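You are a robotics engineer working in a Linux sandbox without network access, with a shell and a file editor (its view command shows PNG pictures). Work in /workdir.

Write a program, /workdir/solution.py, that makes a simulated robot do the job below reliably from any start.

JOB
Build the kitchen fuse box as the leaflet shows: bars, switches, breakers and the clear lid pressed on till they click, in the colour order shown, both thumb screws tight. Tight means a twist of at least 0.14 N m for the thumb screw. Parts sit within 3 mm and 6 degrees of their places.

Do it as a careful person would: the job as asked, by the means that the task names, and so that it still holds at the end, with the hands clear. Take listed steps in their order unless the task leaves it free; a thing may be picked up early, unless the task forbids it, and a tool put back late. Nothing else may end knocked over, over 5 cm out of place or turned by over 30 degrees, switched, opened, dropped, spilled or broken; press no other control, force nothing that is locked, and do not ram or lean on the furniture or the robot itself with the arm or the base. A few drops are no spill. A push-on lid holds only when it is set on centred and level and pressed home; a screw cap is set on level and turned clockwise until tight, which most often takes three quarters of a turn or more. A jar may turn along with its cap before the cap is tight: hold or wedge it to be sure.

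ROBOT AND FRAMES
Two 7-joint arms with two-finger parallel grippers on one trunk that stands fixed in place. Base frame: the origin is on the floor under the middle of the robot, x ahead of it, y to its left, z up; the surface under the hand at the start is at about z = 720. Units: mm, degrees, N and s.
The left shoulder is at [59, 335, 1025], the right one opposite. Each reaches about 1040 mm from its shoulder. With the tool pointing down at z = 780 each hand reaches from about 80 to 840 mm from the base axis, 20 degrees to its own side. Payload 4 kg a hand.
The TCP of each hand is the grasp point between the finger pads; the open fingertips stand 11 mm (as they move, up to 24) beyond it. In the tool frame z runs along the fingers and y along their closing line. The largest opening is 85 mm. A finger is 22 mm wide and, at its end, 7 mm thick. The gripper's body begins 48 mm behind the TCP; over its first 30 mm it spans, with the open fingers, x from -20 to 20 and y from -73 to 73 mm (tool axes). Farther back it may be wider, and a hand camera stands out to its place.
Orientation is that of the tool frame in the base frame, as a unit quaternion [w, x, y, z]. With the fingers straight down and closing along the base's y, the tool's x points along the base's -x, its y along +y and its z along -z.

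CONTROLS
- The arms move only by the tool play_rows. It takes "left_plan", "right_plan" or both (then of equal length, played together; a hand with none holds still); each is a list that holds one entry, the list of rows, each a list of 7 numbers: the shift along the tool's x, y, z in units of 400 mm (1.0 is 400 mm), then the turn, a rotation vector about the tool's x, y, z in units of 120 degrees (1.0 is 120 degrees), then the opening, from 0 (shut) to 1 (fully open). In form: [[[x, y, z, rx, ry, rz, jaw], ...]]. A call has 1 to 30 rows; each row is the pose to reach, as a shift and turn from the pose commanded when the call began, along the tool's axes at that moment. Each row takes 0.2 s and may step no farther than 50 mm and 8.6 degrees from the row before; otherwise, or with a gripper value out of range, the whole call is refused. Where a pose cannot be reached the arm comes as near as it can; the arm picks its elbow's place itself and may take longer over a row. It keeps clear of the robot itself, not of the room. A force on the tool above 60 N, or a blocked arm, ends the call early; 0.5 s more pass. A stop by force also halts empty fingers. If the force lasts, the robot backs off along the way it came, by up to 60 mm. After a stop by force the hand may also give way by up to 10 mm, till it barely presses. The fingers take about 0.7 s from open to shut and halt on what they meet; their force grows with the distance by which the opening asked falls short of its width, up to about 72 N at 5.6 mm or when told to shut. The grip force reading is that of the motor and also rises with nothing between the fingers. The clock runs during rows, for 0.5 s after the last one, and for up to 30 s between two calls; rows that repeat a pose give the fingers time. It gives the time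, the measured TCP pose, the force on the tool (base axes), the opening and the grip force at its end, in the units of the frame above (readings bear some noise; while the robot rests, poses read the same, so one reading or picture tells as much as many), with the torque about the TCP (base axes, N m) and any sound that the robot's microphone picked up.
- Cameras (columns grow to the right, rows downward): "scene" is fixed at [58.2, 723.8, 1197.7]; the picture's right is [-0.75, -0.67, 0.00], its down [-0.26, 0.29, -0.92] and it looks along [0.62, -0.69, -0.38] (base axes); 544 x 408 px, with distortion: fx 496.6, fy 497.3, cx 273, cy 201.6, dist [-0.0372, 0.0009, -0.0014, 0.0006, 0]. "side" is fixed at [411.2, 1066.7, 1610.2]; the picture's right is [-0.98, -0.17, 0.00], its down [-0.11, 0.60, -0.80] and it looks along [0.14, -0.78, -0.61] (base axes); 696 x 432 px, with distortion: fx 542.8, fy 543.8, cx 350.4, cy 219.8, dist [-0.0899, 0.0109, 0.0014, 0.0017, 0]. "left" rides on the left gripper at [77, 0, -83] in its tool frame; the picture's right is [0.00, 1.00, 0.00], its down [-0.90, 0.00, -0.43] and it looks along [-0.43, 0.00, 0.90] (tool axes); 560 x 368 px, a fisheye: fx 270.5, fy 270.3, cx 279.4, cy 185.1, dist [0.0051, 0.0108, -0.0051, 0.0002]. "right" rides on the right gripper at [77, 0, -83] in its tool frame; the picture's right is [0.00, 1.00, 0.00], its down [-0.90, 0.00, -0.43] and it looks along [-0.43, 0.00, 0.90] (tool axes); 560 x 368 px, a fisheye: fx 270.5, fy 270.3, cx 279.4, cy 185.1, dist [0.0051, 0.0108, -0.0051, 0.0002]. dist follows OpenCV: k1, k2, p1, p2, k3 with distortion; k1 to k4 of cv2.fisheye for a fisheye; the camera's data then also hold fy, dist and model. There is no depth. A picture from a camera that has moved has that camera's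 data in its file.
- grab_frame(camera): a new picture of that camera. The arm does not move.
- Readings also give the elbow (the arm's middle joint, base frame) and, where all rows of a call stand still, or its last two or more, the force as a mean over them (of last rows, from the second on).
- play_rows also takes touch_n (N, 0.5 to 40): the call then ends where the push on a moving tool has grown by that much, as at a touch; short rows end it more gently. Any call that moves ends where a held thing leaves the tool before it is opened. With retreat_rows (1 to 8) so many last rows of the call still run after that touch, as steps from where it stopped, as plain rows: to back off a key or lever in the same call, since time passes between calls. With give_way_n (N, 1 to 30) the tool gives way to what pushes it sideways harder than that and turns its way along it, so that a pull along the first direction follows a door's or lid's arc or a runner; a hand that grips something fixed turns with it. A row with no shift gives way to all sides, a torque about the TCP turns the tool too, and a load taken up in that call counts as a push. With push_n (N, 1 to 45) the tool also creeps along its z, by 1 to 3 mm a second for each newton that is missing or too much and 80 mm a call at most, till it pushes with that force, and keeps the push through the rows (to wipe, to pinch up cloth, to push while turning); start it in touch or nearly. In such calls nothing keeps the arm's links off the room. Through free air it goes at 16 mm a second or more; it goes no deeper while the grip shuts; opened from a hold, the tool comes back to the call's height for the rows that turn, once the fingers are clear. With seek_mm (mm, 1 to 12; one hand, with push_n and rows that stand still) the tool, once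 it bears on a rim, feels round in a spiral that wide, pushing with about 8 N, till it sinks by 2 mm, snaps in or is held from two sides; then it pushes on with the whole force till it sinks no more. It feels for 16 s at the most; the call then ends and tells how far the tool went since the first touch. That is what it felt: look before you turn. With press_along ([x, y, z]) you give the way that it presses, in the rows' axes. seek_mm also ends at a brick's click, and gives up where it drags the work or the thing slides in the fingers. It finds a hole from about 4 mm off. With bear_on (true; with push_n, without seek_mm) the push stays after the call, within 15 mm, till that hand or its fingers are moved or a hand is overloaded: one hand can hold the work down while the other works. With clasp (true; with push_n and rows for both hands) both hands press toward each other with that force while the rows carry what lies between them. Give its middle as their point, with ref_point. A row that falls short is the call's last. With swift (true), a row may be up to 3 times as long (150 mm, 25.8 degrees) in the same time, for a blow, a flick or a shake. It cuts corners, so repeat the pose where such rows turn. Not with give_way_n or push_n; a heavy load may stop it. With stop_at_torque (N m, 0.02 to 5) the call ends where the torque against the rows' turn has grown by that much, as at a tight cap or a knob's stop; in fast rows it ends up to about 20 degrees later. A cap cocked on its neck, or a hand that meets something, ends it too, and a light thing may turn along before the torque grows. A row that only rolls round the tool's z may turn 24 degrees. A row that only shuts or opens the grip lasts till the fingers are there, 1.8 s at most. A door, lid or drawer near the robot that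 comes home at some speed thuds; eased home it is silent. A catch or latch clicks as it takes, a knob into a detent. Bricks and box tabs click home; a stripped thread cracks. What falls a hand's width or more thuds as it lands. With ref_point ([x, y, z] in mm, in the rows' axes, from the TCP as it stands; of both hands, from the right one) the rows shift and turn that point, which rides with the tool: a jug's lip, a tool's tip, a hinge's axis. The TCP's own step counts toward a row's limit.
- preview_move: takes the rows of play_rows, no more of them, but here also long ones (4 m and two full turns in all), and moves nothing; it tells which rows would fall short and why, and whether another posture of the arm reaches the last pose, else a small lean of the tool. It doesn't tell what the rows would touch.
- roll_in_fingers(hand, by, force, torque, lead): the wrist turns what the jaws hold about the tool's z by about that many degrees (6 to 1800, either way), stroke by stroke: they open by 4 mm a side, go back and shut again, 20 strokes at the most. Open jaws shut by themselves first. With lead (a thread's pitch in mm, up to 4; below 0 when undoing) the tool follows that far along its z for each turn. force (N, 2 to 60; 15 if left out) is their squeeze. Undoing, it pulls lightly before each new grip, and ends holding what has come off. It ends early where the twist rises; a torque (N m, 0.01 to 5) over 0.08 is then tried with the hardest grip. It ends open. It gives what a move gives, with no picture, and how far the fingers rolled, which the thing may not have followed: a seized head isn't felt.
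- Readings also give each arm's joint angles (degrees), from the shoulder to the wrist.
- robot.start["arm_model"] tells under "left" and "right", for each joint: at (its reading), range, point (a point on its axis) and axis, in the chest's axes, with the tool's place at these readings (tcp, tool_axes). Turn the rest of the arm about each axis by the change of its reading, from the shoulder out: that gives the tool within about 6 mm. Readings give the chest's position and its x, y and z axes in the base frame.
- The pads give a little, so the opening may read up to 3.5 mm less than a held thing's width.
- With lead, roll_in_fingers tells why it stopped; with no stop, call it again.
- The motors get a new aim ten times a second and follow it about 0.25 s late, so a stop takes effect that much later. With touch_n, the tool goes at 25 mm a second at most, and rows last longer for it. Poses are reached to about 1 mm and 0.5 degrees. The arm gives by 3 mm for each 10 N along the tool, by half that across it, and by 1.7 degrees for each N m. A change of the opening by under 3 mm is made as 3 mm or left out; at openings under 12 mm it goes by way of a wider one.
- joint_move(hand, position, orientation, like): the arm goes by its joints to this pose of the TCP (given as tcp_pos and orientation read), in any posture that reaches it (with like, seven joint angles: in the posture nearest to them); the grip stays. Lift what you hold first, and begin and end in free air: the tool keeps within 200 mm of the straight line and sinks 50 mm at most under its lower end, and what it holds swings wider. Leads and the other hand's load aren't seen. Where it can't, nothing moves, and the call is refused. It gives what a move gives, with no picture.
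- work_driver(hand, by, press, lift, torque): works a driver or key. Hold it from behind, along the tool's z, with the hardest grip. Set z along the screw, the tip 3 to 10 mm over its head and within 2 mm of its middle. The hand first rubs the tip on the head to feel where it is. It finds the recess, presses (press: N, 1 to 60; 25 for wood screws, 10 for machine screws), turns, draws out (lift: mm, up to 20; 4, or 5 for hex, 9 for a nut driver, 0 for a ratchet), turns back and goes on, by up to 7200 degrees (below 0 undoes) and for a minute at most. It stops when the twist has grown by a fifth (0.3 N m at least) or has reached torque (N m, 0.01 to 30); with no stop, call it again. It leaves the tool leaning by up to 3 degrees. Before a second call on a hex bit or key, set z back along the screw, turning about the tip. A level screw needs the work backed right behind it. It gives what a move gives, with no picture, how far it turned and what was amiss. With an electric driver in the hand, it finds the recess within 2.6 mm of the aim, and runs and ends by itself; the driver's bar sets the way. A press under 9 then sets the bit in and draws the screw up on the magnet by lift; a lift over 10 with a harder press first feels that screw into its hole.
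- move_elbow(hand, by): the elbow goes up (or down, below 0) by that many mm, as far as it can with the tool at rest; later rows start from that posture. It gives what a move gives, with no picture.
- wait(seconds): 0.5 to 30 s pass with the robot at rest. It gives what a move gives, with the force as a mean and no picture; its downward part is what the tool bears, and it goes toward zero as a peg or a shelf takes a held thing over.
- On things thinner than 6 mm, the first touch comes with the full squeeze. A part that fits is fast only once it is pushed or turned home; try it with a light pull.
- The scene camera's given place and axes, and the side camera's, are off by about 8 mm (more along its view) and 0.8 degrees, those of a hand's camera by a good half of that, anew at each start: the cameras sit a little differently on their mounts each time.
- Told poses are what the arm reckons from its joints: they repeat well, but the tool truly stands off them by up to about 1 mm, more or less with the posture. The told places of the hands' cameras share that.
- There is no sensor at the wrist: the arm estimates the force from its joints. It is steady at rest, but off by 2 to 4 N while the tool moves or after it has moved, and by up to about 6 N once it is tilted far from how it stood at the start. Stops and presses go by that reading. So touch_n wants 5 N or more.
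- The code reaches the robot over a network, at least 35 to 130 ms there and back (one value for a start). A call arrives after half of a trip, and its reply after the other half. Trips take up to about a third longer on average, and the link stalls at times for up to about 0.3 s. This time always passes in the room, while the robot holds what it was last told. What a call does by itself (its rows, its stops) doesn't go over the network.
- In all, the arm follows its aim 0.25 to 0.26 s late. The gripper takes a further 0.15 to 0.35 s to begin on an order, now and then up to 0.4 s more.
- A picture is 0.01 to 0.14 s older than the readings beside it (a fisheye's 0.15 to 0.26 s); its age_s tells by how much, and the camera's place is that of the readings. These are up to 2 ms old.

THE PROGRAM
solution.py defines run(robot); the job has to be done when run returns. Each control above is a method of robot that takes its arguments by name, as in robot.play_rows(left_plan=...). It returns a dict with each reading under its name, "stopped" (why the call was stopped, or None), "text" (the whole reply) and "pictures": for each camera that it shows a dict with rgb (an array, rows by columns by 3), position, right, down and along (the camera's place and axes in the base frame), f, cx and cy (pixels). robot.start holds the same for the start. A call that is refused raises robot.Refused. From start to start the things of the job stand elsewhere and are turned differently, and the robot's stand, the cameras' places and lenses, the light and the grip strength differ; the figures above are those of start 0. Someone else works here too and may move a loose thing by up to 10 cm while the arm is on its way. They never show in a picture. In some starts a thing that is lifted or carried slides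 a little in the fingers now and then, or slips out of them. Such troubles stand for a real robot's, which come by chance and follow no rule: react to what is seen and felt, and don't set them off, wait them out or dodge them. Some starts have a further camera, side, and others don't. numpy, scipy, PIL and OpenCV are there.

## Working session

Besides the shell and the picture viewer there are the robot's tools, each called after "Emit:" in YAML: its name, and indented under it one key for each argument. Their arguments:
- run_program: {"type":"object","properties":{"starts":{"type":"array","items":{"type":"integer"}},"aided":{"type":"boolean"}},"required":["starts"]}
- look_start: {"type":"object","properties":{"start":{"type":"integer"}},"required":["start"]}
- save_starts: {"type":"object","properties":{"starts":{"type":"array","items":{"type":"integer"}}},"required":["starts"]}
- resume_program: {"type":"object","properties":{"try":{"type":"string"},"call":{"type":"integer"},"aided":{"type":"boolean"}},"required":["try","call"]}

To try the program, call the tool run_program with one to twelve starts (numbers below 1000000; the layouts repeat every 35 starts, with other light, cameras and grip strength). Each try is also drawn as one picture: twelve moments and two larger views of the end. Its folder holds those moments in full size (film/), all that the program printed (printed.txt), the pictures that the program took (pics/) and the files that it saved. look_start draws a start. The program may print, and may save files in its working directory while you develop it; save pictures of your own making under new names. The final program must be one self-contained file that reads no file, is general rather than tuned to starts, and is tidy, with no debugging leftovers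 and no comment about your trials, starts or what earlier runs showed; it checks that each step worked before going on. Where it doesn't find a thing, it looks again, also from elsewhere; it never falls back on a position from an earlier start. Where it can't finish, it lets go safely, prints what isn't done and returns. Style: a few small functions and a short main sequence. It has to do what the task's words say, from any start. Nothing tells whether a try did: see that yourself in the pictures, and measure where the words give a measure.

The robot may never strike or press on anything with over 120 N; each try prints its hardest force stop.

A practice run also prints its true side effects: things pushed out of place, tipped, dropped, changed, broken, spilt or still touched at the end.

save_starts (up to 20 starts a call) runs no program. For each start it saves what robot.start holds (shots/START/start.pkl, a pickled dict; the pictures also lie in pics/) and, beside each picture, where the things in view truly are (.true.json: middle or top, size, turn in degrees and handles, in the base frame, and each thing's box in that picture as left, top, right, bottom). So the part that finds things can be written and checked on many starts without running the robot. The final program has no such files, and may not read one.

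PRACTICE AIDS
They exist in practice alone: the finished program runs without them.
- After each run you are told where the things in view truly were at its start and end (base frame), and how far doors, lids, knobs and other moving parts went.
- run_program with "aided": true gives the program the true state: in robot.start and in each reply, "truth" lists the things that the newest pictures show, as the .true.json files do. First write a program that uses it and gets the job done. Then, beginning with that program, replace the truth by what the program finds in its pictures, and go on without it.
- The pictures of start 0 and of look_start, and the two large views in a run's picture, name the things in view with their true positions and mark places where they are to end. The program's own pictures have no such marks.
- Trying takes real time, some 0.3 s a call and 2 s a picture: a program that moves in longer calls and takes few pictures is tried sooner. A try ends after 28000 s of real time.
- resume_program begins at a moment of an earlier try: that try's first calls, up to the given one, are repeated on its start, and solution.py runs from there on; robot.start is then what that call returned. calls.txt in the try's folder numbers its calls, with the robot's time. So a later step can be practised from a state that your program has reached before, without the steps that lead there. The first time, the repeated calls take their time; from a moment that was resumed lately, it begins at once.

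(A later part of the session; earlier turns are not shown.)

```bash
cd /workdir && cat src/h_*.py src/i_*.py
```

```text
# ---------------------------------------------------------------- choosing grasps

PLAY = 7
HOP_COST = 3.5
MARGINS, TIGHT = ((2, 4), (5, 12)), ((1, 4), (4, 12))
WRIST = [disc('', 0, 0, 43, (-150, -95)), disc('', 0, 0, 48, (-250, -150)), Block('', (45, 104), 46, (-125, -68))]
Grip = collections.namedtuple('Grip', 'tools costs width')
Hop = collections.namedtuple('Hop', 'arm start grasp width target cost')


def skin(blocks, step, sides=1):
    """Points over the faces of blocks, or with two sides only along their edges."""
    points = []
    for block in blocks:
        grid = np.array(list(itertools.product(*(np.linspace(-1, 1, int(2 * half / step) + 2) for half in block.half))))
        grid = grid[(np.abs(grid) == 1).sum(1) >= sides]
        if block.round:
            grid[:, :2] /= norm(grid[:, :2]).clip(1)[:, None]
        points.append(block.mid + grid * block.half)
    return np.vstack(points).astype(np.float32)


@functools.cache
def hand_points(width):
    """Points on the fingers, wherever they are while they shut on this width, and points on the rest of the hand."""
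    opening, tip = min(width + PLAY, FULL_OPENING), fingertip(width)
    pads, blocks = [Block('', 22, (s * width / 2, s * (opening / 2 + 7)), (tip - 37.5, tip)) for s in BOTH], hand_shape(opening).blocks
    rest, kept = np.r_[skin(blocks[4:], 15), skin(WRIST, 25)], []
    rest = rest[np.argsort(-norm(rest * (2, 1, 1) + 150 * Z))]
    while len(rest):
        kept.append(rest[0])
        rest = rest[norm(rest - rest[0]) > np.clip(-rest[0, 2] / 3, 9, 30)]
    return np.r_[skin(pads, 5.6, 2), skin(blocks[2:4], 8, 2)], np.array(kept)


def clear_of(shape, tools, width, axis=0 * X):
    """Indices of the tool poses at which the hand touches the shape at most on its faces across the axis."""
    keep = np.arange(len(tools))
    for points, (margin, _) in zip(hand_points(width), MARGINS):
        points = carry(tools[keep], points)
        for mid, half in zip(shape.mids, shape.halves + np.where(axis, -0.5, margin)):
            clear = ~(np.abs(points - mid.astype(np.float32)) < half).all(-1).any(-1)
            keep, points = keep[clear], points[clear]
    return keep


def grip_across(axis, shape, block, sides=BOTH):
    """The tool poses, in a part's frame, at which the pads take one of its blocks; one side will do for a part with twins."""
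    width, a, b, tips = 2 * block.half @ axis, np.roll(axis, 1), np.roll(axis, 2), []
    for side, angle in itertools.product(sides, range(0, 360, 15)):
        tip = shift(block.mid) @ turn(axis, angle)
        tip[:3, :3] = tip[:3, :3] @ np.array([side * a, side * axis, -b]).T
        steps = (spread(block.half @ way + 6, np.clip(block.half @ way / 3.5, 1.8, 12)) for way in (a, b))
        tips += [shift(u * a + v * b) @ tip for u, v in itertools.product(*steps)]
    face = np.array([block.mid + (u * a + v * b) * block.half for u, v in itertools.product(spread(1, 1 / 6), repeat=2)])
    local = carry(inv(tips), face)
    touched = (np.abs(local[..., 0]) < 10) & (np.abs(local[..., 2] + 18.75) < 18)
    share = (touched.mean(1) * max(1, 4 * (block.half @ a) * (block.half @ b) / 450)).clip(0, 1)
    lever = norm(touched @ face / touched.sum(1, keepdims=True).clip(1) - shape.centre)
    tools, costs = np.float32(tips @ shift(0, 0, -fingertip(width)))[share > 0.16], (4 * (1 - share) ** 2 + lever / 40)[share > 0.16]
    keep = clear_of(shape, tools, width, axis)
    return Grip(tools[keep], costs[keep], width)


def pinched(shape, tips, least):
    """For fingertip poses at which the pads would meet a shape nearly face to face: tool poses, slants and widths."""
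    local = carry(np.float32(inv(tips)), np.float32(shape.edge))
    x, y, z = np.moveaxis(local, -1, 0)
    between, on_pad, contacts = (np.abs(x) < 12) & (z < 1), (np.abs(x) < 9.5) & (z < -1.5), []
    for side in BOTH:
        met = on_pad & (side * y > np.where(between, side * y, -99).max(1, keepdims=True) - 1)
        contacts.append(np.where(met.any(1)[:, None], (met[:, None] @ local)[:, 0] / met.sum(1, keepdims=True).clip(1), -side * 99))
    across, middle = contacts[0] - contacts[1], (contacts[0] + contacts[1]) / 2
    slants, widths = norm(across[:, ::2]) / across[:, 1].clip(1), np.ceil(across[:, 1] / 3 + 0.3).astype(int) * 3
    good = (across[:, 1] > least) & (slants < 0.5)
    return (tips @ twist(np.c_[middle * Y - fingertip(least / 0.75) * Z, 0 * middle]))[good], slants[good], widths[good]


class Room:
    """The space that the things on the bench leave to the hands."""

    def __init__(self, arms, things, margins=MARGINS):
        self.arms, self.margins = arms, margins
        self.maps = {margin: height_map(things, margin) for margin in (0, *np.ravel(margins))}

    def costs(self, tools, width, rise=30):
        """For each arm, what speaks against each pose, come to from so far above: lean, stretch, posture and crowding."""
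        flat = tools.reshape(-1, 4, 4).astype(np.float32)
        lines = np.array([arm.kinematics.line(flat) for arm in self.arms])
        spans, lean = np.maximum(norm(lines) + 4, norm(lines + rise * Z)), np.degrees(np.arccos(-flat[:, 2, 2].clip(-1, 1)))
        reached = (lean < 63) & (spans < LONGEST_SPAN) & (spans > 330)
        costs, keep = (lean / 45) ** 2 + ((spans - 695).clip(0) / 35) ** 2, np.flatnonzero(reached.any(0))
        for points, (least, ample) in zip(hand_points(width), self.margins):
            points = carry(flat[keep], points)
            clear = (points[..., 2] - height_at(self.maps[least], points)).min(1) > 0.7 * least
            keep, points = keep[clear], points[clear]
            costs[:, keep] += (1 - (points[..., 2] - height_at(self.maps[ample], points)).min(1) / ample).clip(0, 1)
        total = np.full(costs.shape, np.inf, np.float32)
        for index, arm in enumerate(self.arms):
            own = keep[reached[index, keep]]
            total[index, own] = costs[index, own] + arm.kinematics.postures(flat[own])[1].min(1) / 2
        return np.where(total < 40, total, np.inf).reshape(len(self.arms), *tools.shape[:-2])

    def holds(self, part, grips, pose, rise=30):
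        """The costs of holding a part at a pose, by arm, twin and grasp."""
        return np.concatenate([self.costs(pose @ part.twins[:, None] @ grip.tools, grip.width, rise) for grip in grips], -1)

    def reaches(self, part):
        return np.isfinite(self.holds(part, part.grips, part.pose)).any()

    def pinches(self, part):
        """Grasps that meet a small part askew from the robot's side: good enough to lift it out of a tight spot."""
        chance, found = np.random.default_rng(0), []
        for _ in range(50):
            tips = twist(chance.uniform((-16, 0, -3, 0, 0, 0), (16, 0, 8, 0, 0, 0), (8000, 6)))
            turns = twist(np.zeros((len(tips), 6)))
            turns[:, :3, :3] = Rotation.from_euler('ZXY', chance.uniform((-55, -14, -40), (55, 14, -5), (len(tips), 3)), degrees=True).as_matrix()
            tips = inv(part.pose) @ shift(part.middle) @ turns @ DOWN @ tips
            found.append(pinched(part.shape, tips, 0.75 * part.grips[0].width))
        tools, slants, widths = map(np.concatenate, zip(*found))
        for width in np.unique(widths):
            own = np.flatnonzero(widths == width)
            totals = self.costs(part.pose @ tools[own], width, 10).min(0) + 4 * slants[own]
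            best = own[totals.argsort()[:min(np.isfinite(totals).sum(), 20)]]
            yield Grip(tools[best], 4 * slants[best], width)

    def rests(self, part, ups, on_table=False):
        """Poses in which a part can be put down on free stretches of the mat, or lying on the table in front of it."""
        heights, size, spots = self.maps[0], norm(part.shape.high - part.shape.low) / 2, []
        floor, ground = (TABLE, np.roll(heights, -58, 0) > MAT_TOP - 2) if on_table else (MAT_TOP, heights > MAT_TOP - 2)
        clear, airy, footing = (cv2.distanceTransform(np.uint8(mask), cv2.DIST_L2, 5) for mask in (heights < floor + 2, heights < MAT_TOP + 15, ground))
        space = np.minimum(clear, footing * max(1, size / 75))
        cells = np.argwhere(space[::4, ::4] > 20) * 4
        merit = np.minimum(airy[tuple(cells.T)], 90) + 2 * np.minimum(space[tuple(cells.T)], max(45, size)) - 0.2 * np.abs(cells[:, 0] - 200)
        while len(cells) and len(spots) < 6:
            spots.append(cells[merit.argmax()])
            far = norm(cells - spots[-1]) > 90
            cells, merit = cells[far], merit[far]
        poses = [shift(*(spot + AREA_LOW), floor) @ turn(Z, yaw) @ part.resting(up)
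                 for spot, yaw, up in itertools.product(spots, range(0, 360, 30), ups) if not (on_table and up[2] > 0.9)]
        core = part.shape.centre + (part.shape.edge - part.shape.centre) / max(1, size / 50)
        return [pose for pose in poses if min(height_at(clear, carry(pose, part.shape.edge)).min(), height_at(footing, carry(pose, core)).min()) > 4]


def cheapest_hop(room, part, grips, targets, ends, rise=30):
    """The best grasp of a part, and the target to bring it to; ends are the costs at the targets, by arm, twin and grasp."""
    start = room.holds(part, grips, part.pose, rise) + np.concatenate([grip.costs for grip in grips])
    totals = start.min(1) + np.min(ends, (0, 2), initial=np.inf) if targets else np.array([])
    if not np.isfinite(totals).any():
        return None
    arm, grasp = np.unravel_index(totals.argmin(), totals.shape)
    target, twin = divmod(np.argmin([end[arm, :, grasp] for end in ends]), len(part.twins))
    tool, width = [(tool, grip.width) for grip in grips for tool in grip.tools][grasp]
    return Hop(room.arms[arm], part.pose @ part.twins[start[arm, :, grasp].argmin()], tool, width, targets[target] @ part.twins[twin], totals.min())


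def hop_towards(room, part, targets):
    """The first move of the cheapest way to bring a part to one of the targets, with put-downs and new grasps where needed.

    Low targets are preferred, and a last grasp at which the hand's camera looks down on the target.
    """
    quality = np.concatenate([grip.costs for grip in part.grips])
    sights = unit((np.concatenate([grip.tools for grip in part.grips]) @ CAMERA)[:, :3, 3])
    drawbacks = quality * part.snaps + 12 * (1 - sights[:, 2].clip(0) ** 2) ** 4
    ends = [1.5 * room.holds(part, part.grips, target, 50) + drawbacks + (target - targets[0])[2, 3] / 8 for target in targets]
    hop = cheapest_hop(room, part, part.grips, targets, ends)
    if (hop and hop.cost < HOP_COST + 5) or not room.reaches(part):
        return hop
    rests, stops = [], []
    for on_table in (False, True):
        more = room.rests(part, part.steady_ups, on_table)
        rests, stops = rests + more, stops + [room.holds(part, part.grips, rest) for rest in more]
        later, onward = [], np.min(ends, (0, 2))
        for _ in range(3 if rests else 0):
            later = np.array(stops) + HOP_COST + (np.min(stops, 2) + quality + onward).min((1, 2))[:, None, None, None]
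            onward = np.minimum(onward, later.min((0, 2)))
        if hop := cheapest_hop(room, part, part.grips, targets + rests, [*ends, *later]):
            return hop


def hop_aside(room, part, away_from):
    """A move that puts a part down in the open, well away from a spot, by a square grasp or else askew."""
    rests = room.rests(part, part.steady_ups)
    nearness = [4 * np.clip(1.5 - norm(middle_of(part.shape, rest)[:3, 3] - away_from) / 130, 0, 1) for rest in rests]
    grips = part.grips if room.reaches(part) else list(room.pinches(part))
    return cheapest_hop(room, part, grips, rests, [room.holds(part, grips, rest) + near for rest, near in zip(rests, nearness)], 10)


# ---------------------------------------------------------------- the leaflet's steps

RAIL = (('main switch', 'red', 2), ('earth leakage switch', 'yellow', 2), ('purple breaker', 'purple', 1), ('blue breaker', 'blue', 1),
        ('black breaker', 'dark', 1), ('black breaker', 'dark', 1), ('orange breaker', 'orange', 1), ('green breaker', 'green', 1),
        ('blank module', 'grey', 1))


class Part(Thing):
    """A thing that goes into the box.

    seat is its place in the box, releases are the heights above that at which the fingers may let go,
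    and entry is the height within which it is in its guides. It comes down a sidestep clear of its neighbour.
    """

    def __init__(self, name, shape, grips, seat, entry, snaps=False, releases=(0,), sidestep=0, steady_ups=None, **symmetry):
        super().__init__(name, shape, **symmetry)
        self.grips, self.seat, self.entry, self.snaps, self.releases, self.sidestep = grips, seat, entry, snaps, releases, sidestep
        self.steady_ups = steady_ups or self.ups
        self.sure = self.tumbled = self.clicked = self.fitted = False

    def lose(self, why):
        """Marks it as to be looked for."""
        self.sure = False
        raise Trouble(f'the {self.name} {why}')

    def offset(self, pose):
        """By how many mm and degrees it is off a pose."""
        ways = apart(middle_of(self.shape, self.pose @ self.twins), middle_of(self.shape, pose))
        return norm(ways[:, :3]).min(), norm(ways[:, 3:]).min()


def grommets():
    rubber = Block('', 10, 31.8, (0, 28.8))
    grips = [grip_across(X, GROMMET, rubber, [1]), grip_across(Y, GROMMET, rubber, [1]), grip_across(Z, GROMMET, rubber)]
    return [Part('grommet', GROMMET, grips, shift(83.5, k * SLOT_PITCH, 10.6), 25.5, releases=(0, 4, 8, 12, 16), twins=2, ups=(Z, X), odd_ups=(Y,))
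            for k in (1, 0, -1)]


def bars():
    shape, plastic = bar_shape('blue'), Block('', 14, 56, (0, 20))
    grips = [grip_across(X, shape, plastic, [1]), grip_across(Y, shape, plastic, [1]), grip_across(Z, shape, Block('', 10, 51.6, (0, 27)))]
    return [*(Part(f'{colour} bar', bar_shape(colour), grips, shift(56, y, 3), 4.5, True, twins=2, ups=(Z, X), odd_ups=(-Z,))
              for colour, y in (('blue', 42), ('green', -42))),
            Part('busbar', BUSBAR, [grip_across(X, BUSBAR, Block('', 12, 160, (2, 21.6)))], shift(-53, 1.5 * PITCH, 3), 6.5, True, odd_ups=(-X, -Z))]


@functools.cache
def module_grips(ways):
    shape, width = module_shape('red', ways), 18 * ways - 0.2
    return [grip_across(X, shape, Block('', 45, width, (49, 67))), grip_across(Y, shape, Block('', 45, width, (10, 67))),
            *(grip_across(axis, shape, Block('', (s * 23, s * 41), width, (0, 49))) for s in BOTH for axis in (Y, Z))]


def modules():
    """The switches, the breakers and the blank, from right to left."""
    start = -5.5 * PITCH
    for name, colour, ways in RAIL:
        symmetry = dict(twins=2, ups=(Z, Y), odd_ups=(X,)) if colour == 'grey' else dict(ups=(Z, Y, -Y), odd_ups=(X, -X))
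        yield Part(name, module_shape(colour, ways), module_grips(ways), shift(0, start + ways * PITCH / 2, 5.9), 3.2, True, sidestep=4, **symmetry)
        start += ways * PITCH


def closures():
    knob = [grip_across(X, SCREW, Block('', 19.8, 6, (17, 30)), [1])]
    return [Part('cover', COVER, [grip_across(X, COVER, Block('', (40.5, 52.5), 109, (18.8, 33)))], shift(0, 0, 40.5), 6),
            *(Part('thumb screw', SCREW, knob, shift(*s * POST, 44.1), 8.5, releases=(4.7,), steady_ups=(X,), twins=24, ups=(Z, X), odd_ups=(-Z,))
              for s in (-1, 1)),
            Part('clear lid', LID, [grip_across(X, LID, Block('', 53, 212, (0, 28)), [1])], shift(0, 0, 60.5), 6, True, twins=2)]


def kit():
    """All parts in the order in which they go in."""
    return [*grommets(), *bars(), *modules(), *closures()]
```

```bash
cd /workdir && cat src/j_*.py src/k_*.py
```

```text
# ---------------------------------------------------------------- moving about and keeping track

OVERVIEW = [(560, 460, 1000), (740, 460, 1040), (740, 280, 1040), (560, 280, 1000), (560, 100, 1000), (740, 100, 1040)]
CALIBRATION = [(25, 0, 0), (25, 90, 0), (55, 20, 0), (25, -90, 0), (10, -150, 0)]
ALL_ROUND = [(0, -120, 18), (0, 0, 12), (0, 120, 18)]
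NEAR, ON_THE_LEVEL = (5, 3, 2, 1.2, 0.8), np.array([1, 1, 0, 0, 0, 1])


def slab(name, size, height, pose):
    return Thing(name, Shape([Block('', *size, (0, height))], 0), pose)


def passing_over(arm, heights, tools, gap):
    """The tool poses, raised to a level at which the hand and its load clear the heights, and drawn within reach."""
    widths = [round(arm.grip)] if arm.load else [0, FULL_OPENING - PLAY]
    points = np.vstack([points for width in widths for points in hand_points(width)])
    points = np.r_[points, carry(arm.held, arm.load.shape.edge)] if arm.load else points
    for _ in range(4):
        tools = arm.kinematics.within_reach(tools)
        places = carry(tools, points)
        level = (tools[:, 2, 3] + (height_at(heights, places) + gap - places[..., 2]).max(1)).max()
        tools[:, 2, 3] = np.maximum(tools[:, 2, 3], level)
    return arm.kinematics.within_reach(tools)


def fly(arm, heights, goal, *later):
    """Brings a hand over everything to the goal, or as near above it as there is room; an empty hand opens there."""
    goal = passing_over(arm, heights, goal[None], 12)[0]
    posture = arm.posture(goal, *later)
    count = int(max(norm((goal - arm.pose)[:3, 3]) / 39, np.abs(posture - arm.joints).max() / 7.5)) + 2
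    path = np.linspace(arm.pose, goal, count)
    path[1:-1, :3, :3] = arm.kinematics.orientation(np.linspace(arm.joints, posture, count))[1:-1]
    path = passing_over(arm, heights, path, 22)
    if (rise := path[0, 2, 3] - arm.pose[2, 3]) > 3:
        arm.move(*arm.column(arm.pose, 0, rise)[1:])
    arrived = arm.move(*path[1:])
    if arm.stopped:
        raise Trouble(f'the {arm.side} arm was stopped on its way')
    if not arrived or np.abs(posture - arm.joints).max() > 25:
        arm.move(arm.column(arm.pose, 0, 30)[-1])
        arm.swing(arm.column(path[-1], 0, 30)[-1], posture)
    arm.move(*arm.column(goal, arm.pose[2, 3] - goal[2, 3], 0)[1:], jaw=None if arm.load else FULL_OPENING, still=2)


def laid_flat(shape, pose):
    """The pose, made to lie flat on the mat or the table if it all but does."""
    axis = np.abs(pose[2, :3]).argmax()
    tilt = np.degrees(np.cross(pose[:3, axis] * np.sign(pose[2, axis]), Z))
    flat = nudge(middle_of(shape, pose), np.r_[0, 0, 0, tilt]) @ shift(-shape.centre)
    flats = [shift(0, 0, floor - carry(flat, shape.corners)[:, 2].min()) @ flat for floor in (MAT_TOP, TABLE)]
    return next((flat for flat in flats if norm(carry(flat, shape.corners) - carry(pose, shape.corners)).max() < 2.5), pose)


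def find_box(views):
    """The pose of the box's base, which stands on the mat."""
    scan = Scan(views, [slab('mat', (2000, 2000), MAT_THICKNESS, shift(700, 0, TABLE))], BENCH_LOW, BENCH_HIGH)
    guesses = scan.guesses(Thing('base', BASE), (Z,), 4, False)
    fits = [refine(BASE, pose, views, []) for guess in guesses for pose in (guess, reversed_pose(BASE, guess))]
    return max(fits, key=lambda found: found[1], default=(None, 0))


def upright_at(pose, height):
    """The pose's place and heading, level at this height."""
    return shift(*pose[:2, 3], height) @ turn(Z, np.degrees(np.arctan2(pose[1, 0], pose[0, 0])))


def calibrate(views, box):
    """Corrects the cameras' places and colours by pictures of the box; returns its pose and the share of its edges met."""
    for reaches in ((10, 7, 5, 3, 2), (4, 3, 2, 1.2, 0.8), (2, 1.2, 0.8, 0.8)):
        box, support = fit(BASE, box, views, slack=(5, 5, 3, 0.1, 0.1, 1), reaches=reaches, remount=1)
    points, samples = carry(box, BASE.face), collections.defaultdict(list)
    for view in views:
        facing = (BASE.face_colour == 'white') & ((unit(view.pose[:3, 3] - points) @ box[:3, :3] * BASE.face_out).sum(1) > 0.5)
        samples[view.mount] += list(sample(view.rgb, view.project(points[unhidden(view, points, facing, [(BASE, box)])])))
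    for mount, colours in samples.items():
        mount.white = np.median(colours, 0)
    return upright_at(box, MAT_TOP), support


class Bench:
    """The two arms, and what is known of the things round them."""

    def __init__(self, robot):
        self.arms, self.parts = [Arm(robot, side) for side in ('left', 'right')], kit()
        self.mat, self.base = Thing('mat', MAT), Thing('base', BASE)
        self.scenery = [slab('unseen', (900, 2000), 130, shift(900, 0, TABLE))]

    def things(self, *but):
        but = [*but, *(arm.load for arm in self.arms)]
        return [thing for thing in (self.mat, self.base, *self.scenery, *self.parts) if thing.pose is not None and thing not in but]

    def loose(self):
        return [part for part in self.parts if not part.fitted]

    def room(self, *but, margins=MARGINS):
        return Room(self.arms, self.things(*but), margins)

    def park(self, *arms):
        for arm in arms:
            if norm((arm.pose - arm.parking)[:3, 3]) > 100:
                fly(arm, height_map(self.things(), 25), arm.parking)

    def travel(self, arm, goal, *later):
        self.park(*(other for other in self.arms if other is not arm))
        fly(arm, height_map(self.things(), 25), goal, *later)

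    def overview(self, offset):
        """Pictures of the whole bench from straight above."""
        for (arm, side), place in itertools.product(zip(self.arms, BOTH), OVERVIEW):
            self.travel(arm, shift(np.add(place, offset) * (1, side, 1)) @ DOWN @ turn(Z, 90) @ inv(CAMERA))
            yield arm.look()

    def peer(self, arm, point, distance, angles):
        """Pictures of a spot, with the hand at each of these leans towards the robot, headings and tilts."""
        heading = np.degrees(np.arctan2(*(point - arm.kinematics.shoulder)[1::-1]))
        for lean, yaw, tilt in angles:
            camera = turn(Z, heading) @ turn(Y, -lean) @ turn(Z, yaw) @ turn(Y, tilt) @ DOWN @ CAMERA
            self.travel(arm, shift(point - camera[:3, 3] - distance * camera[:3, 2]) @ camera @ inv(CAMERA))
            yield arm.look()

    def survey(self):
        """Finds the box, learns the cameras' errors from it, and finds all that lies round it."""
        views = []
        for offset in ((0, 0, 0), (-40, -80, 0), (30, 60, 30)):
            views += self.overview(offset)
            if self.base.pose is None:
                self.meet_box(views)
            if self.base.pose is not None and self.take_stock(views):
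                return
        if self.base.pose is None:
            raise Trouble('the box is not to be found')

    def meet_box(self, views):
        box, mark = find_box(views)
        if mark < 0.25:
            return
        close = [view for arm in self.arms[::-1] for view in self.peer(arm, box[:3, 3] + 13 * Z, 270, CALIBRATION)]
        box, support = calibrate(close, upright_at(box, MAT_TOP))
        if support > 0.4:
            self.mat.place(box), self.base.place(box)
            heaps = find_heaps(Scan(views, [self.mat], BENCH_LOW, BENCH_HIGH))
            self.scenery = [Thing('leaflet', LEAFLET, find_leaflet(views, box, solids([self.base]))[0]), Thing('clutter', SURROUNDINGS, box), *heaps]

    def take_stock(self, views):
        """Finds the loose parts anew, the plain blank last; tells whether none is missing."""
        box, loose = self.base.pose, self.loose()
        for part in loose:
            part.pose = None
        for parts in ([part for part in loose if part.name != 'blank module'], loose):
            find(parts, views, [*self.things(), slab('roof', (170, 250), 40, box)], (450, box[1, 3] - 520), (950, box[1, 3] + 520))
        for part in loose:
            part.sure = part.pose is not None and part.pose[2, 2] > 0.9
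            if part.pose is not None:
                part.place(laid_flat(part.shape, part.pose))
        return all(part.pose is not None for part in loose)

    def search(self, part):
        """Looks for a part from all round where it was last known, then farther out, then over the whole bench."""
        part.tumbled = True
        if part.pose is not None:
            spot, part.pose = part.middle, None
            spot[2] = min(spot[2], height_at(height_map(self.things()), spot) + 15)
            arm = min(self.arms, key=lambda arm: norm(arm.kinematics.shoulder - spot))
            for distance, reach, angles in ((185, 90, ALL_ROUND), (320, 230, [(10, 110, 0), (25, 0, 0), (10, -110, 0)])):
                find([part], list(self.peer(arm, spot, distance, angles)), self.things(), spot[:2] - reach, spot[:2] + reach)
                if part.pose is not None:
                    part.place(laid_flat(part.shape, part.pose))
                    part.sure = distance < 200 or part.pose[2, 2] > 0.9
                    return
        self.take_stock(list(self.overview(np.random.default_rng().uniform(-40, 40, 3))))

    def sight(self, part, view, guesses, slack):
        """Corrects a part's pose by one picture, which has to show it near one of the guesses."""
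        others = neighbours(part.shape, part.pose, solids(self.things(part, self.mat)))
        guesses = [*guesses, settle(part.shape, guesses[0], [view], others, (4, 2), ON_THE_LEVEL)]
        fits = [fit(part.shape, guess, [view], others, slack, shift(part.middle), NEAR, STEADY) for guess in guesses]
        marks = [abs(support * colour_mark(colour_tests(part.shape, pose, [view], others), pose)) ** 0.5 for pose, support in fits]
        if max(marks) < 0.25:
            part.lose('is not where it was')
        part.place(fits[np.argmax(marks)][0])
        if min(part.offset(guess)[0] for guess in guesses[:-1]) > 8:
            part.lose('has moved')
        return marks

    def box_in(self, view, *hiding):
        """The box's pose as one picture shows it; where the mat has slid, what is on it is taken to have gone along."""
        cover = next((part for part in self.parts if part.shape is COVER and part.fitted), None)
        mark, seat = (cover, cover.seat) if cover else (self.base, SAME)
        others = [*neighbours(mark.shape, mark.pose, solids(self.things(mark, self.mat, self.base))), *hiding]
        fits = [fit(mark.shape, mark.pose, [view], others, slack, None, reaches, STEADY)
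                for slack, reaches in (((1.5, 1.5, 1, 0.15, 0.15, 0.2), NEAR), ((8, 8, 1, 0.15, 0.15, 2), (16, 11, 8, *NEAR)))]
        pose, support = fits[fits[1][1] > fits[0][1] + 0.05]
        if support < 0.2:
            raise Trouble('the box is not to be seen')
        slide = upright_at(pose, mark.pose[2, 3]) @ inv(upright_at(mark.pose, mark.pose[2, 3]))
        if norm(carry(slide @ mark.pose, BASE.corners) - carry(mark.pose, BASE.corners)).max() > 3.5:
            for thing in self.things(*self.scenery):
                thing.place(slide @ thing.pose)
        return pose @ inv(seat)


# ---------------------------------------------------------------- handling parts

HOVER, ON_THE_BENCH = 33, (3, 3, 0.7, 0.3, 0.3, 3)
TAPS = sorted(itertools.product(np.arange(-5, 6), (0, 0.8, -0.8, 1.6, -1.6)), key=lambda tap: np.hypot(tap[0], 2.7 * tap[1]))[:33]
SLIDES = np.array(sorted(itertools.product(range(-10, 11), [0], range(-10, 11), [0], np.linspace(-12, 12, 17), [0]), key=np.linalg.norm))
THREAD_PITCH, TIGHT_TWIST, STROKE = 0.8, 0.3, 8


def need_room(bench, arm, part, tool, width):
    if np.isinf(Room([arm], bench.things(part), TIGHT).costs(tool, round(width), 0)).all():
        raise Trouble(f'the hand has no room with the {part.name}')


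def lower(arm, tool, height=0, **options):
    """Feels its way down to a height over a tool pose; returns how far short of that it met something."""
    column = arm.column(tool, arm.pose[2, 3] - tool[2, 3], height, along_pads=not arm.load)
    arm.move(column[0], still=1, **options)
    arm.move(*column[1:], step=5, touch_n=8)
    return arm.pose[2, 3] - column[-1, 2, 3]


def withdraw(arm):
    arm.move(*arm.column(arm.pose, 0, 30, along_pads=True)[1:], step=10)


def pick(bench, part, hop):
    """Grasps a part where the hand's camera shows it, and lifts it."""
    arm, grasp = hop.arm, inv(part.pose) @ hop.start @ hop.grasp
    bench.travel(arm, shift(0, 0, 45) @ part.pose @ grasp)
    bench.sight(part, arm.look(), [part.pose], ON_THE_BENCH)
    tool = part.pose @ grasp
    need_room(bench, arm, part, tool, hop.width)
    if lower(arm, tool, jaw=hop.width + PLAY) > 3:
        withdraw(arm)
        part.lose('is not free for the fingers')
    miss = (inv(tool) @ arm.pose)[:3, 3]
    arm.move(jaw=0, still=1)
    if not 0.65 * hop.width < arm.width < hop.width + 3:
        arm.move(jaw=hop.width + PLAY, still=1)
        withdraw(arm)
        part.lose('was not grasped as planned')
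    arm.load, arm.held, arm.grip, part.clicked = part, shift(-miss * (1, 0, 1)) @ inv(hop.grasp), float(arm.width), False
    withdraw(arm)


def let_go(arm):
    arm.unload()
    arm.move(jaw=arm.grip + PLAY, still=1)
    withdraw(arm)


def look_at_load(arm):
    """Takes a picture and corrects by it how the load sits in the fingers, where it may have slid."""
    view, shape = arm.look(), arm.load.shape
    pads = view.tool @ shift(0, 0, fingertip(arm.grip) - 10)
    poses = twisted(view.tool @ arm.held, pads, SLIDES)
    pose = poses[(edge_marks(view, shape, poses) - 0.03 * norm(SLIDES * (1, 1, 1, 1, 0.5, 1))).argmax()]
    arm.held = inv(view.tool) @ fit(shape, pose, [view], (), (0.6, 0.6, 0.6, 0.5, 0.8, 0.5), pads, (2, 1.2, 0.8), STEADY)[0]
    return view


def put_down(bench, arm, target):
    """Sets the load down on the bench."""
    bench.travel(arm, shift(0, 0, HOVER) @ target @ inv(arm.held))
    look_at_load(arm)
    need_room(bench, arm, arm.load, target @ inv(arm.held), arm.grip)
    if lower(arm, target @ inv(arm.held)) > 8:
        raise Trouble(f'something is in the way of the {arm.load.name}')
    part = arm.load
    let_go(arm)
    part.place(laid_flat(part.shape, part.pose))


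def set_aside(bench, arm):
    """Puts the load down somewhere else: on a steady side if the grasp allows, else as it is held."""
    part, room, now = arm.load, Room([arm], bench.things()), arm.pose @ arm.held
    for ups, on_table in itertools.product((part.steady_ups, [now[2, :3]]), (False, True)):
        rests = np.array([rest @ twin for rest in room.rests(part, ups, on_table) for twin in part.twins]).reshape(-1, 4, 4)
        costs = room.costs(rests @ inv(arm.held), round(arm.grip))[0] + 3 * (norm((rests - now)[:, :2, 3]) < 60)
        if np.isfinite(costs).any():
            put_down(bench, arm, rests[costs.argmin()])
            part.sure = False
            return
    raise Trouble(f'there is no place for the {part.name}')


def tell_way_up(bench, grommet):
    """Looks along a standing grommet: if its groove is on top, the mat shows through that short of the far corner."""
    over = shift(GROMMET.centre) @ turn(X, 180) @ shift(-GROMMET.centre)
    grommet.place(grommet.pose if grommet.pose[2, 2] > 0 else grommet.pose @ over)
    tools = grommet.pose @ grommet.twins @ turn(Z, 90) @ shift(35, 0, 55) @ DOWN
    costs = Room(bench.arms, []).costs(tools, FULL_OPENING)
    arm, side = np.unravel_index(costs.argmin(), costs.shape)
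    bench.travel(bench.arms[arm], tools[side])
    view = bench.arms[arm].look()
    bench.sight(grommet, view, [grommet.pose], ON_THE_BENCH)
    core = GROMMET.blocks[-1]
    _, back, up = carry(inv(grommet.pose), view.pose[None, :3, 3])[0] - GROMMET.high * Z
    line = [(0, reach * back / up - np.sign(back) * core.half[1], GROMMET.high[2]) for reach in (5.5, 1.5, -2)]
    rubber, probe, mat = view.tones(carry(grommet.pose, np.array(line)))
    grommet.place(grommet.pose @ over if norm(probe - mat) < norm(probe - rubber) else grommet.pose)
    grommet.tumbled = False


def aim(bench, arm, seat):
    """The tool pose that brings the load on to its seat, by one picture of both."""
    view = look_at_load(arm)
    return bench.box_in(view, (arm.load.shape, view.tool @ arm.held)) @ seat @ inv(arm.held)


def feel_in(arm, tool, release):
    """Lowers the load on to its seat, tapping round the aim, mostly along the pads, until it is in its guides."""
    height, across = arm.pose[2, 3] - tool[2, 3], unit(tool[:3, 1] * (1, 1, 0))
    for along, aside in TAPS:
        spot = shift(along * np.cross(across, Z) + aside * across) @ tool
        arm.move(shift(0, 0, height - arm.pose[2, 3] + tool[2, 3]) @ arm.pose, shift(0, 0, height) @ spot)
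        arm.move(shift(0, 0, release - 1) @ spot, step=3, touch_n=6)
        height = arm.pose[2, 3] - tool[2, 3]
        if height < arm.load.entry:
            return height
        height = max(height + 2, arm.load.entry + 4)
    raise Trouble(f'the {arm.load.name} does not go in')


def press_home(arm):
    """Presses the load down, harder each time, until it clicks; the push leans back as the arm's own leans out."""
    way = unit(0.2 * unit((arm.kinematics.shoulder - arm.pose[:3, 3]) * (1, 1, 0)) - Z)
    for force in (25, 35, 45, 45):
        if not arm.load.clicked:
            arm.move(still=8, push_n=force, press_along=(way @ arm.pose[:3, :3]).tolist())
    if not arm.load.clicked:
        raise Trouble(f'the {arm.load.name} does not click')


def insert(bench, arm, target):
    """Puts the load in its place in the box and lets go."""
    part, seat = arm.load, inv(bench.base.pose) @ target
    release, seat[2, 3] = seat[2, 3] - part.seat[2, 3], part.seat[2, 3]
    bench.travel(arm, shift(0, part.sidestep, HOVER) @ bench.base.pose @ seat @ inv(arm.held))
    tool = aim(bench, arm, seat)
    need_room(bench, arm, part, shift(0, 0, release + 2) @ tool, arm.grip)
    lower(arm, shift(0, part.sidestep, 0) @ tool, HOVER)
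    arm.move(still=2)
    left = feel_in(arm, aim(bench, arm, seat), release) - release
    if part.snaps:
        press_home(arm)
    elif left > 1.5:
        arm.move(shift(0, 0, -left) @ arm.pose, step=3, touch_n=12)
    let_go(arm)
    check(bench, arm, part)


def check(bench, arm, part):
    """Looks at a part that has just been put in."""
    bench.travel(arm, arm.pose)
    view = arm.look()
    box = bench.box_in(view)
    bench.sight(part, view, [box @ part.seat, part.pose], (1.5, 1.5, 2, 2, 2, 2))
    part.place(bench.base.pose @ inv(box) @ part.pose)


def tighten(bench, screw):
    """Turns a screw that stands in its hole down, stroke by stroke, until it resists twice running."""
    grip, count = screw.grips[0], len(screw.twins)
    costs = bench.room(screw).holds(screw, [grip], bench.base.pose @ screw.seat, 40)
    costs = np.max([np.roll(costs, k, 1) for k in range(STROKE)], 0) + grip.costs
    if not np.isfinite(costs).any():
        raise Trouble('there is no room to turn the screw')
    arm, twin, grasp = np.unravel_index(costs.argmin(), costs.shape)
    arm, angles = bench.arms[arm], (twin - np.linspace(0, STROKE - 1, 2 * STROKE - 1)) * 360 / count
    stroke = np.array([screw.seat @ turn(Z, angle) @ grip.tools[grasp] for angle in angles])
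    bench.travel(arm, shift(0, 0, 45) @ bench.base.pose @ stroke[0], *bench.base.pose @ stroke[::2])
    stroke, height, stalls = bench.box_in(arm.look()) @ stroke, screw.releases[0], 0
    if lower(arm, stroke[0], height, jaw=grip.width + PLAY + 2) > 3:
        screw.lose('is not free for the fingers')
    for _ in range(30):
        arm.move(jaw=grip.width - 2.5, still=1)
        if arm.width < grip.width - 2:
            break
        arm.move(*(shift(0, 0, height - k / 30) @ tool for k, tool in enumerate(stroke) if k), stop_at_torque=TIGHT_TWIST)
        done = norm(apart(stroke, arm.pose)[:, 3:]).argmin()
        stalls = stalls + 1 if 'torque' in arm.stopped and done < 6 else 0
        arm.move(jaw=grip.width + PLAY + 2, still=1)
        if stalls == 2:
            break
        height = max(height - THREAD_PITCH * (angles[0] - angles[done]) / 360, 0)
        arm.move(*shift(0, 0, height) @ stroke[:max(done, 1)][::-1])
    withdraw(arm)
    check(bench, arm, screw)
    screw.clicked = stalls == 2
```

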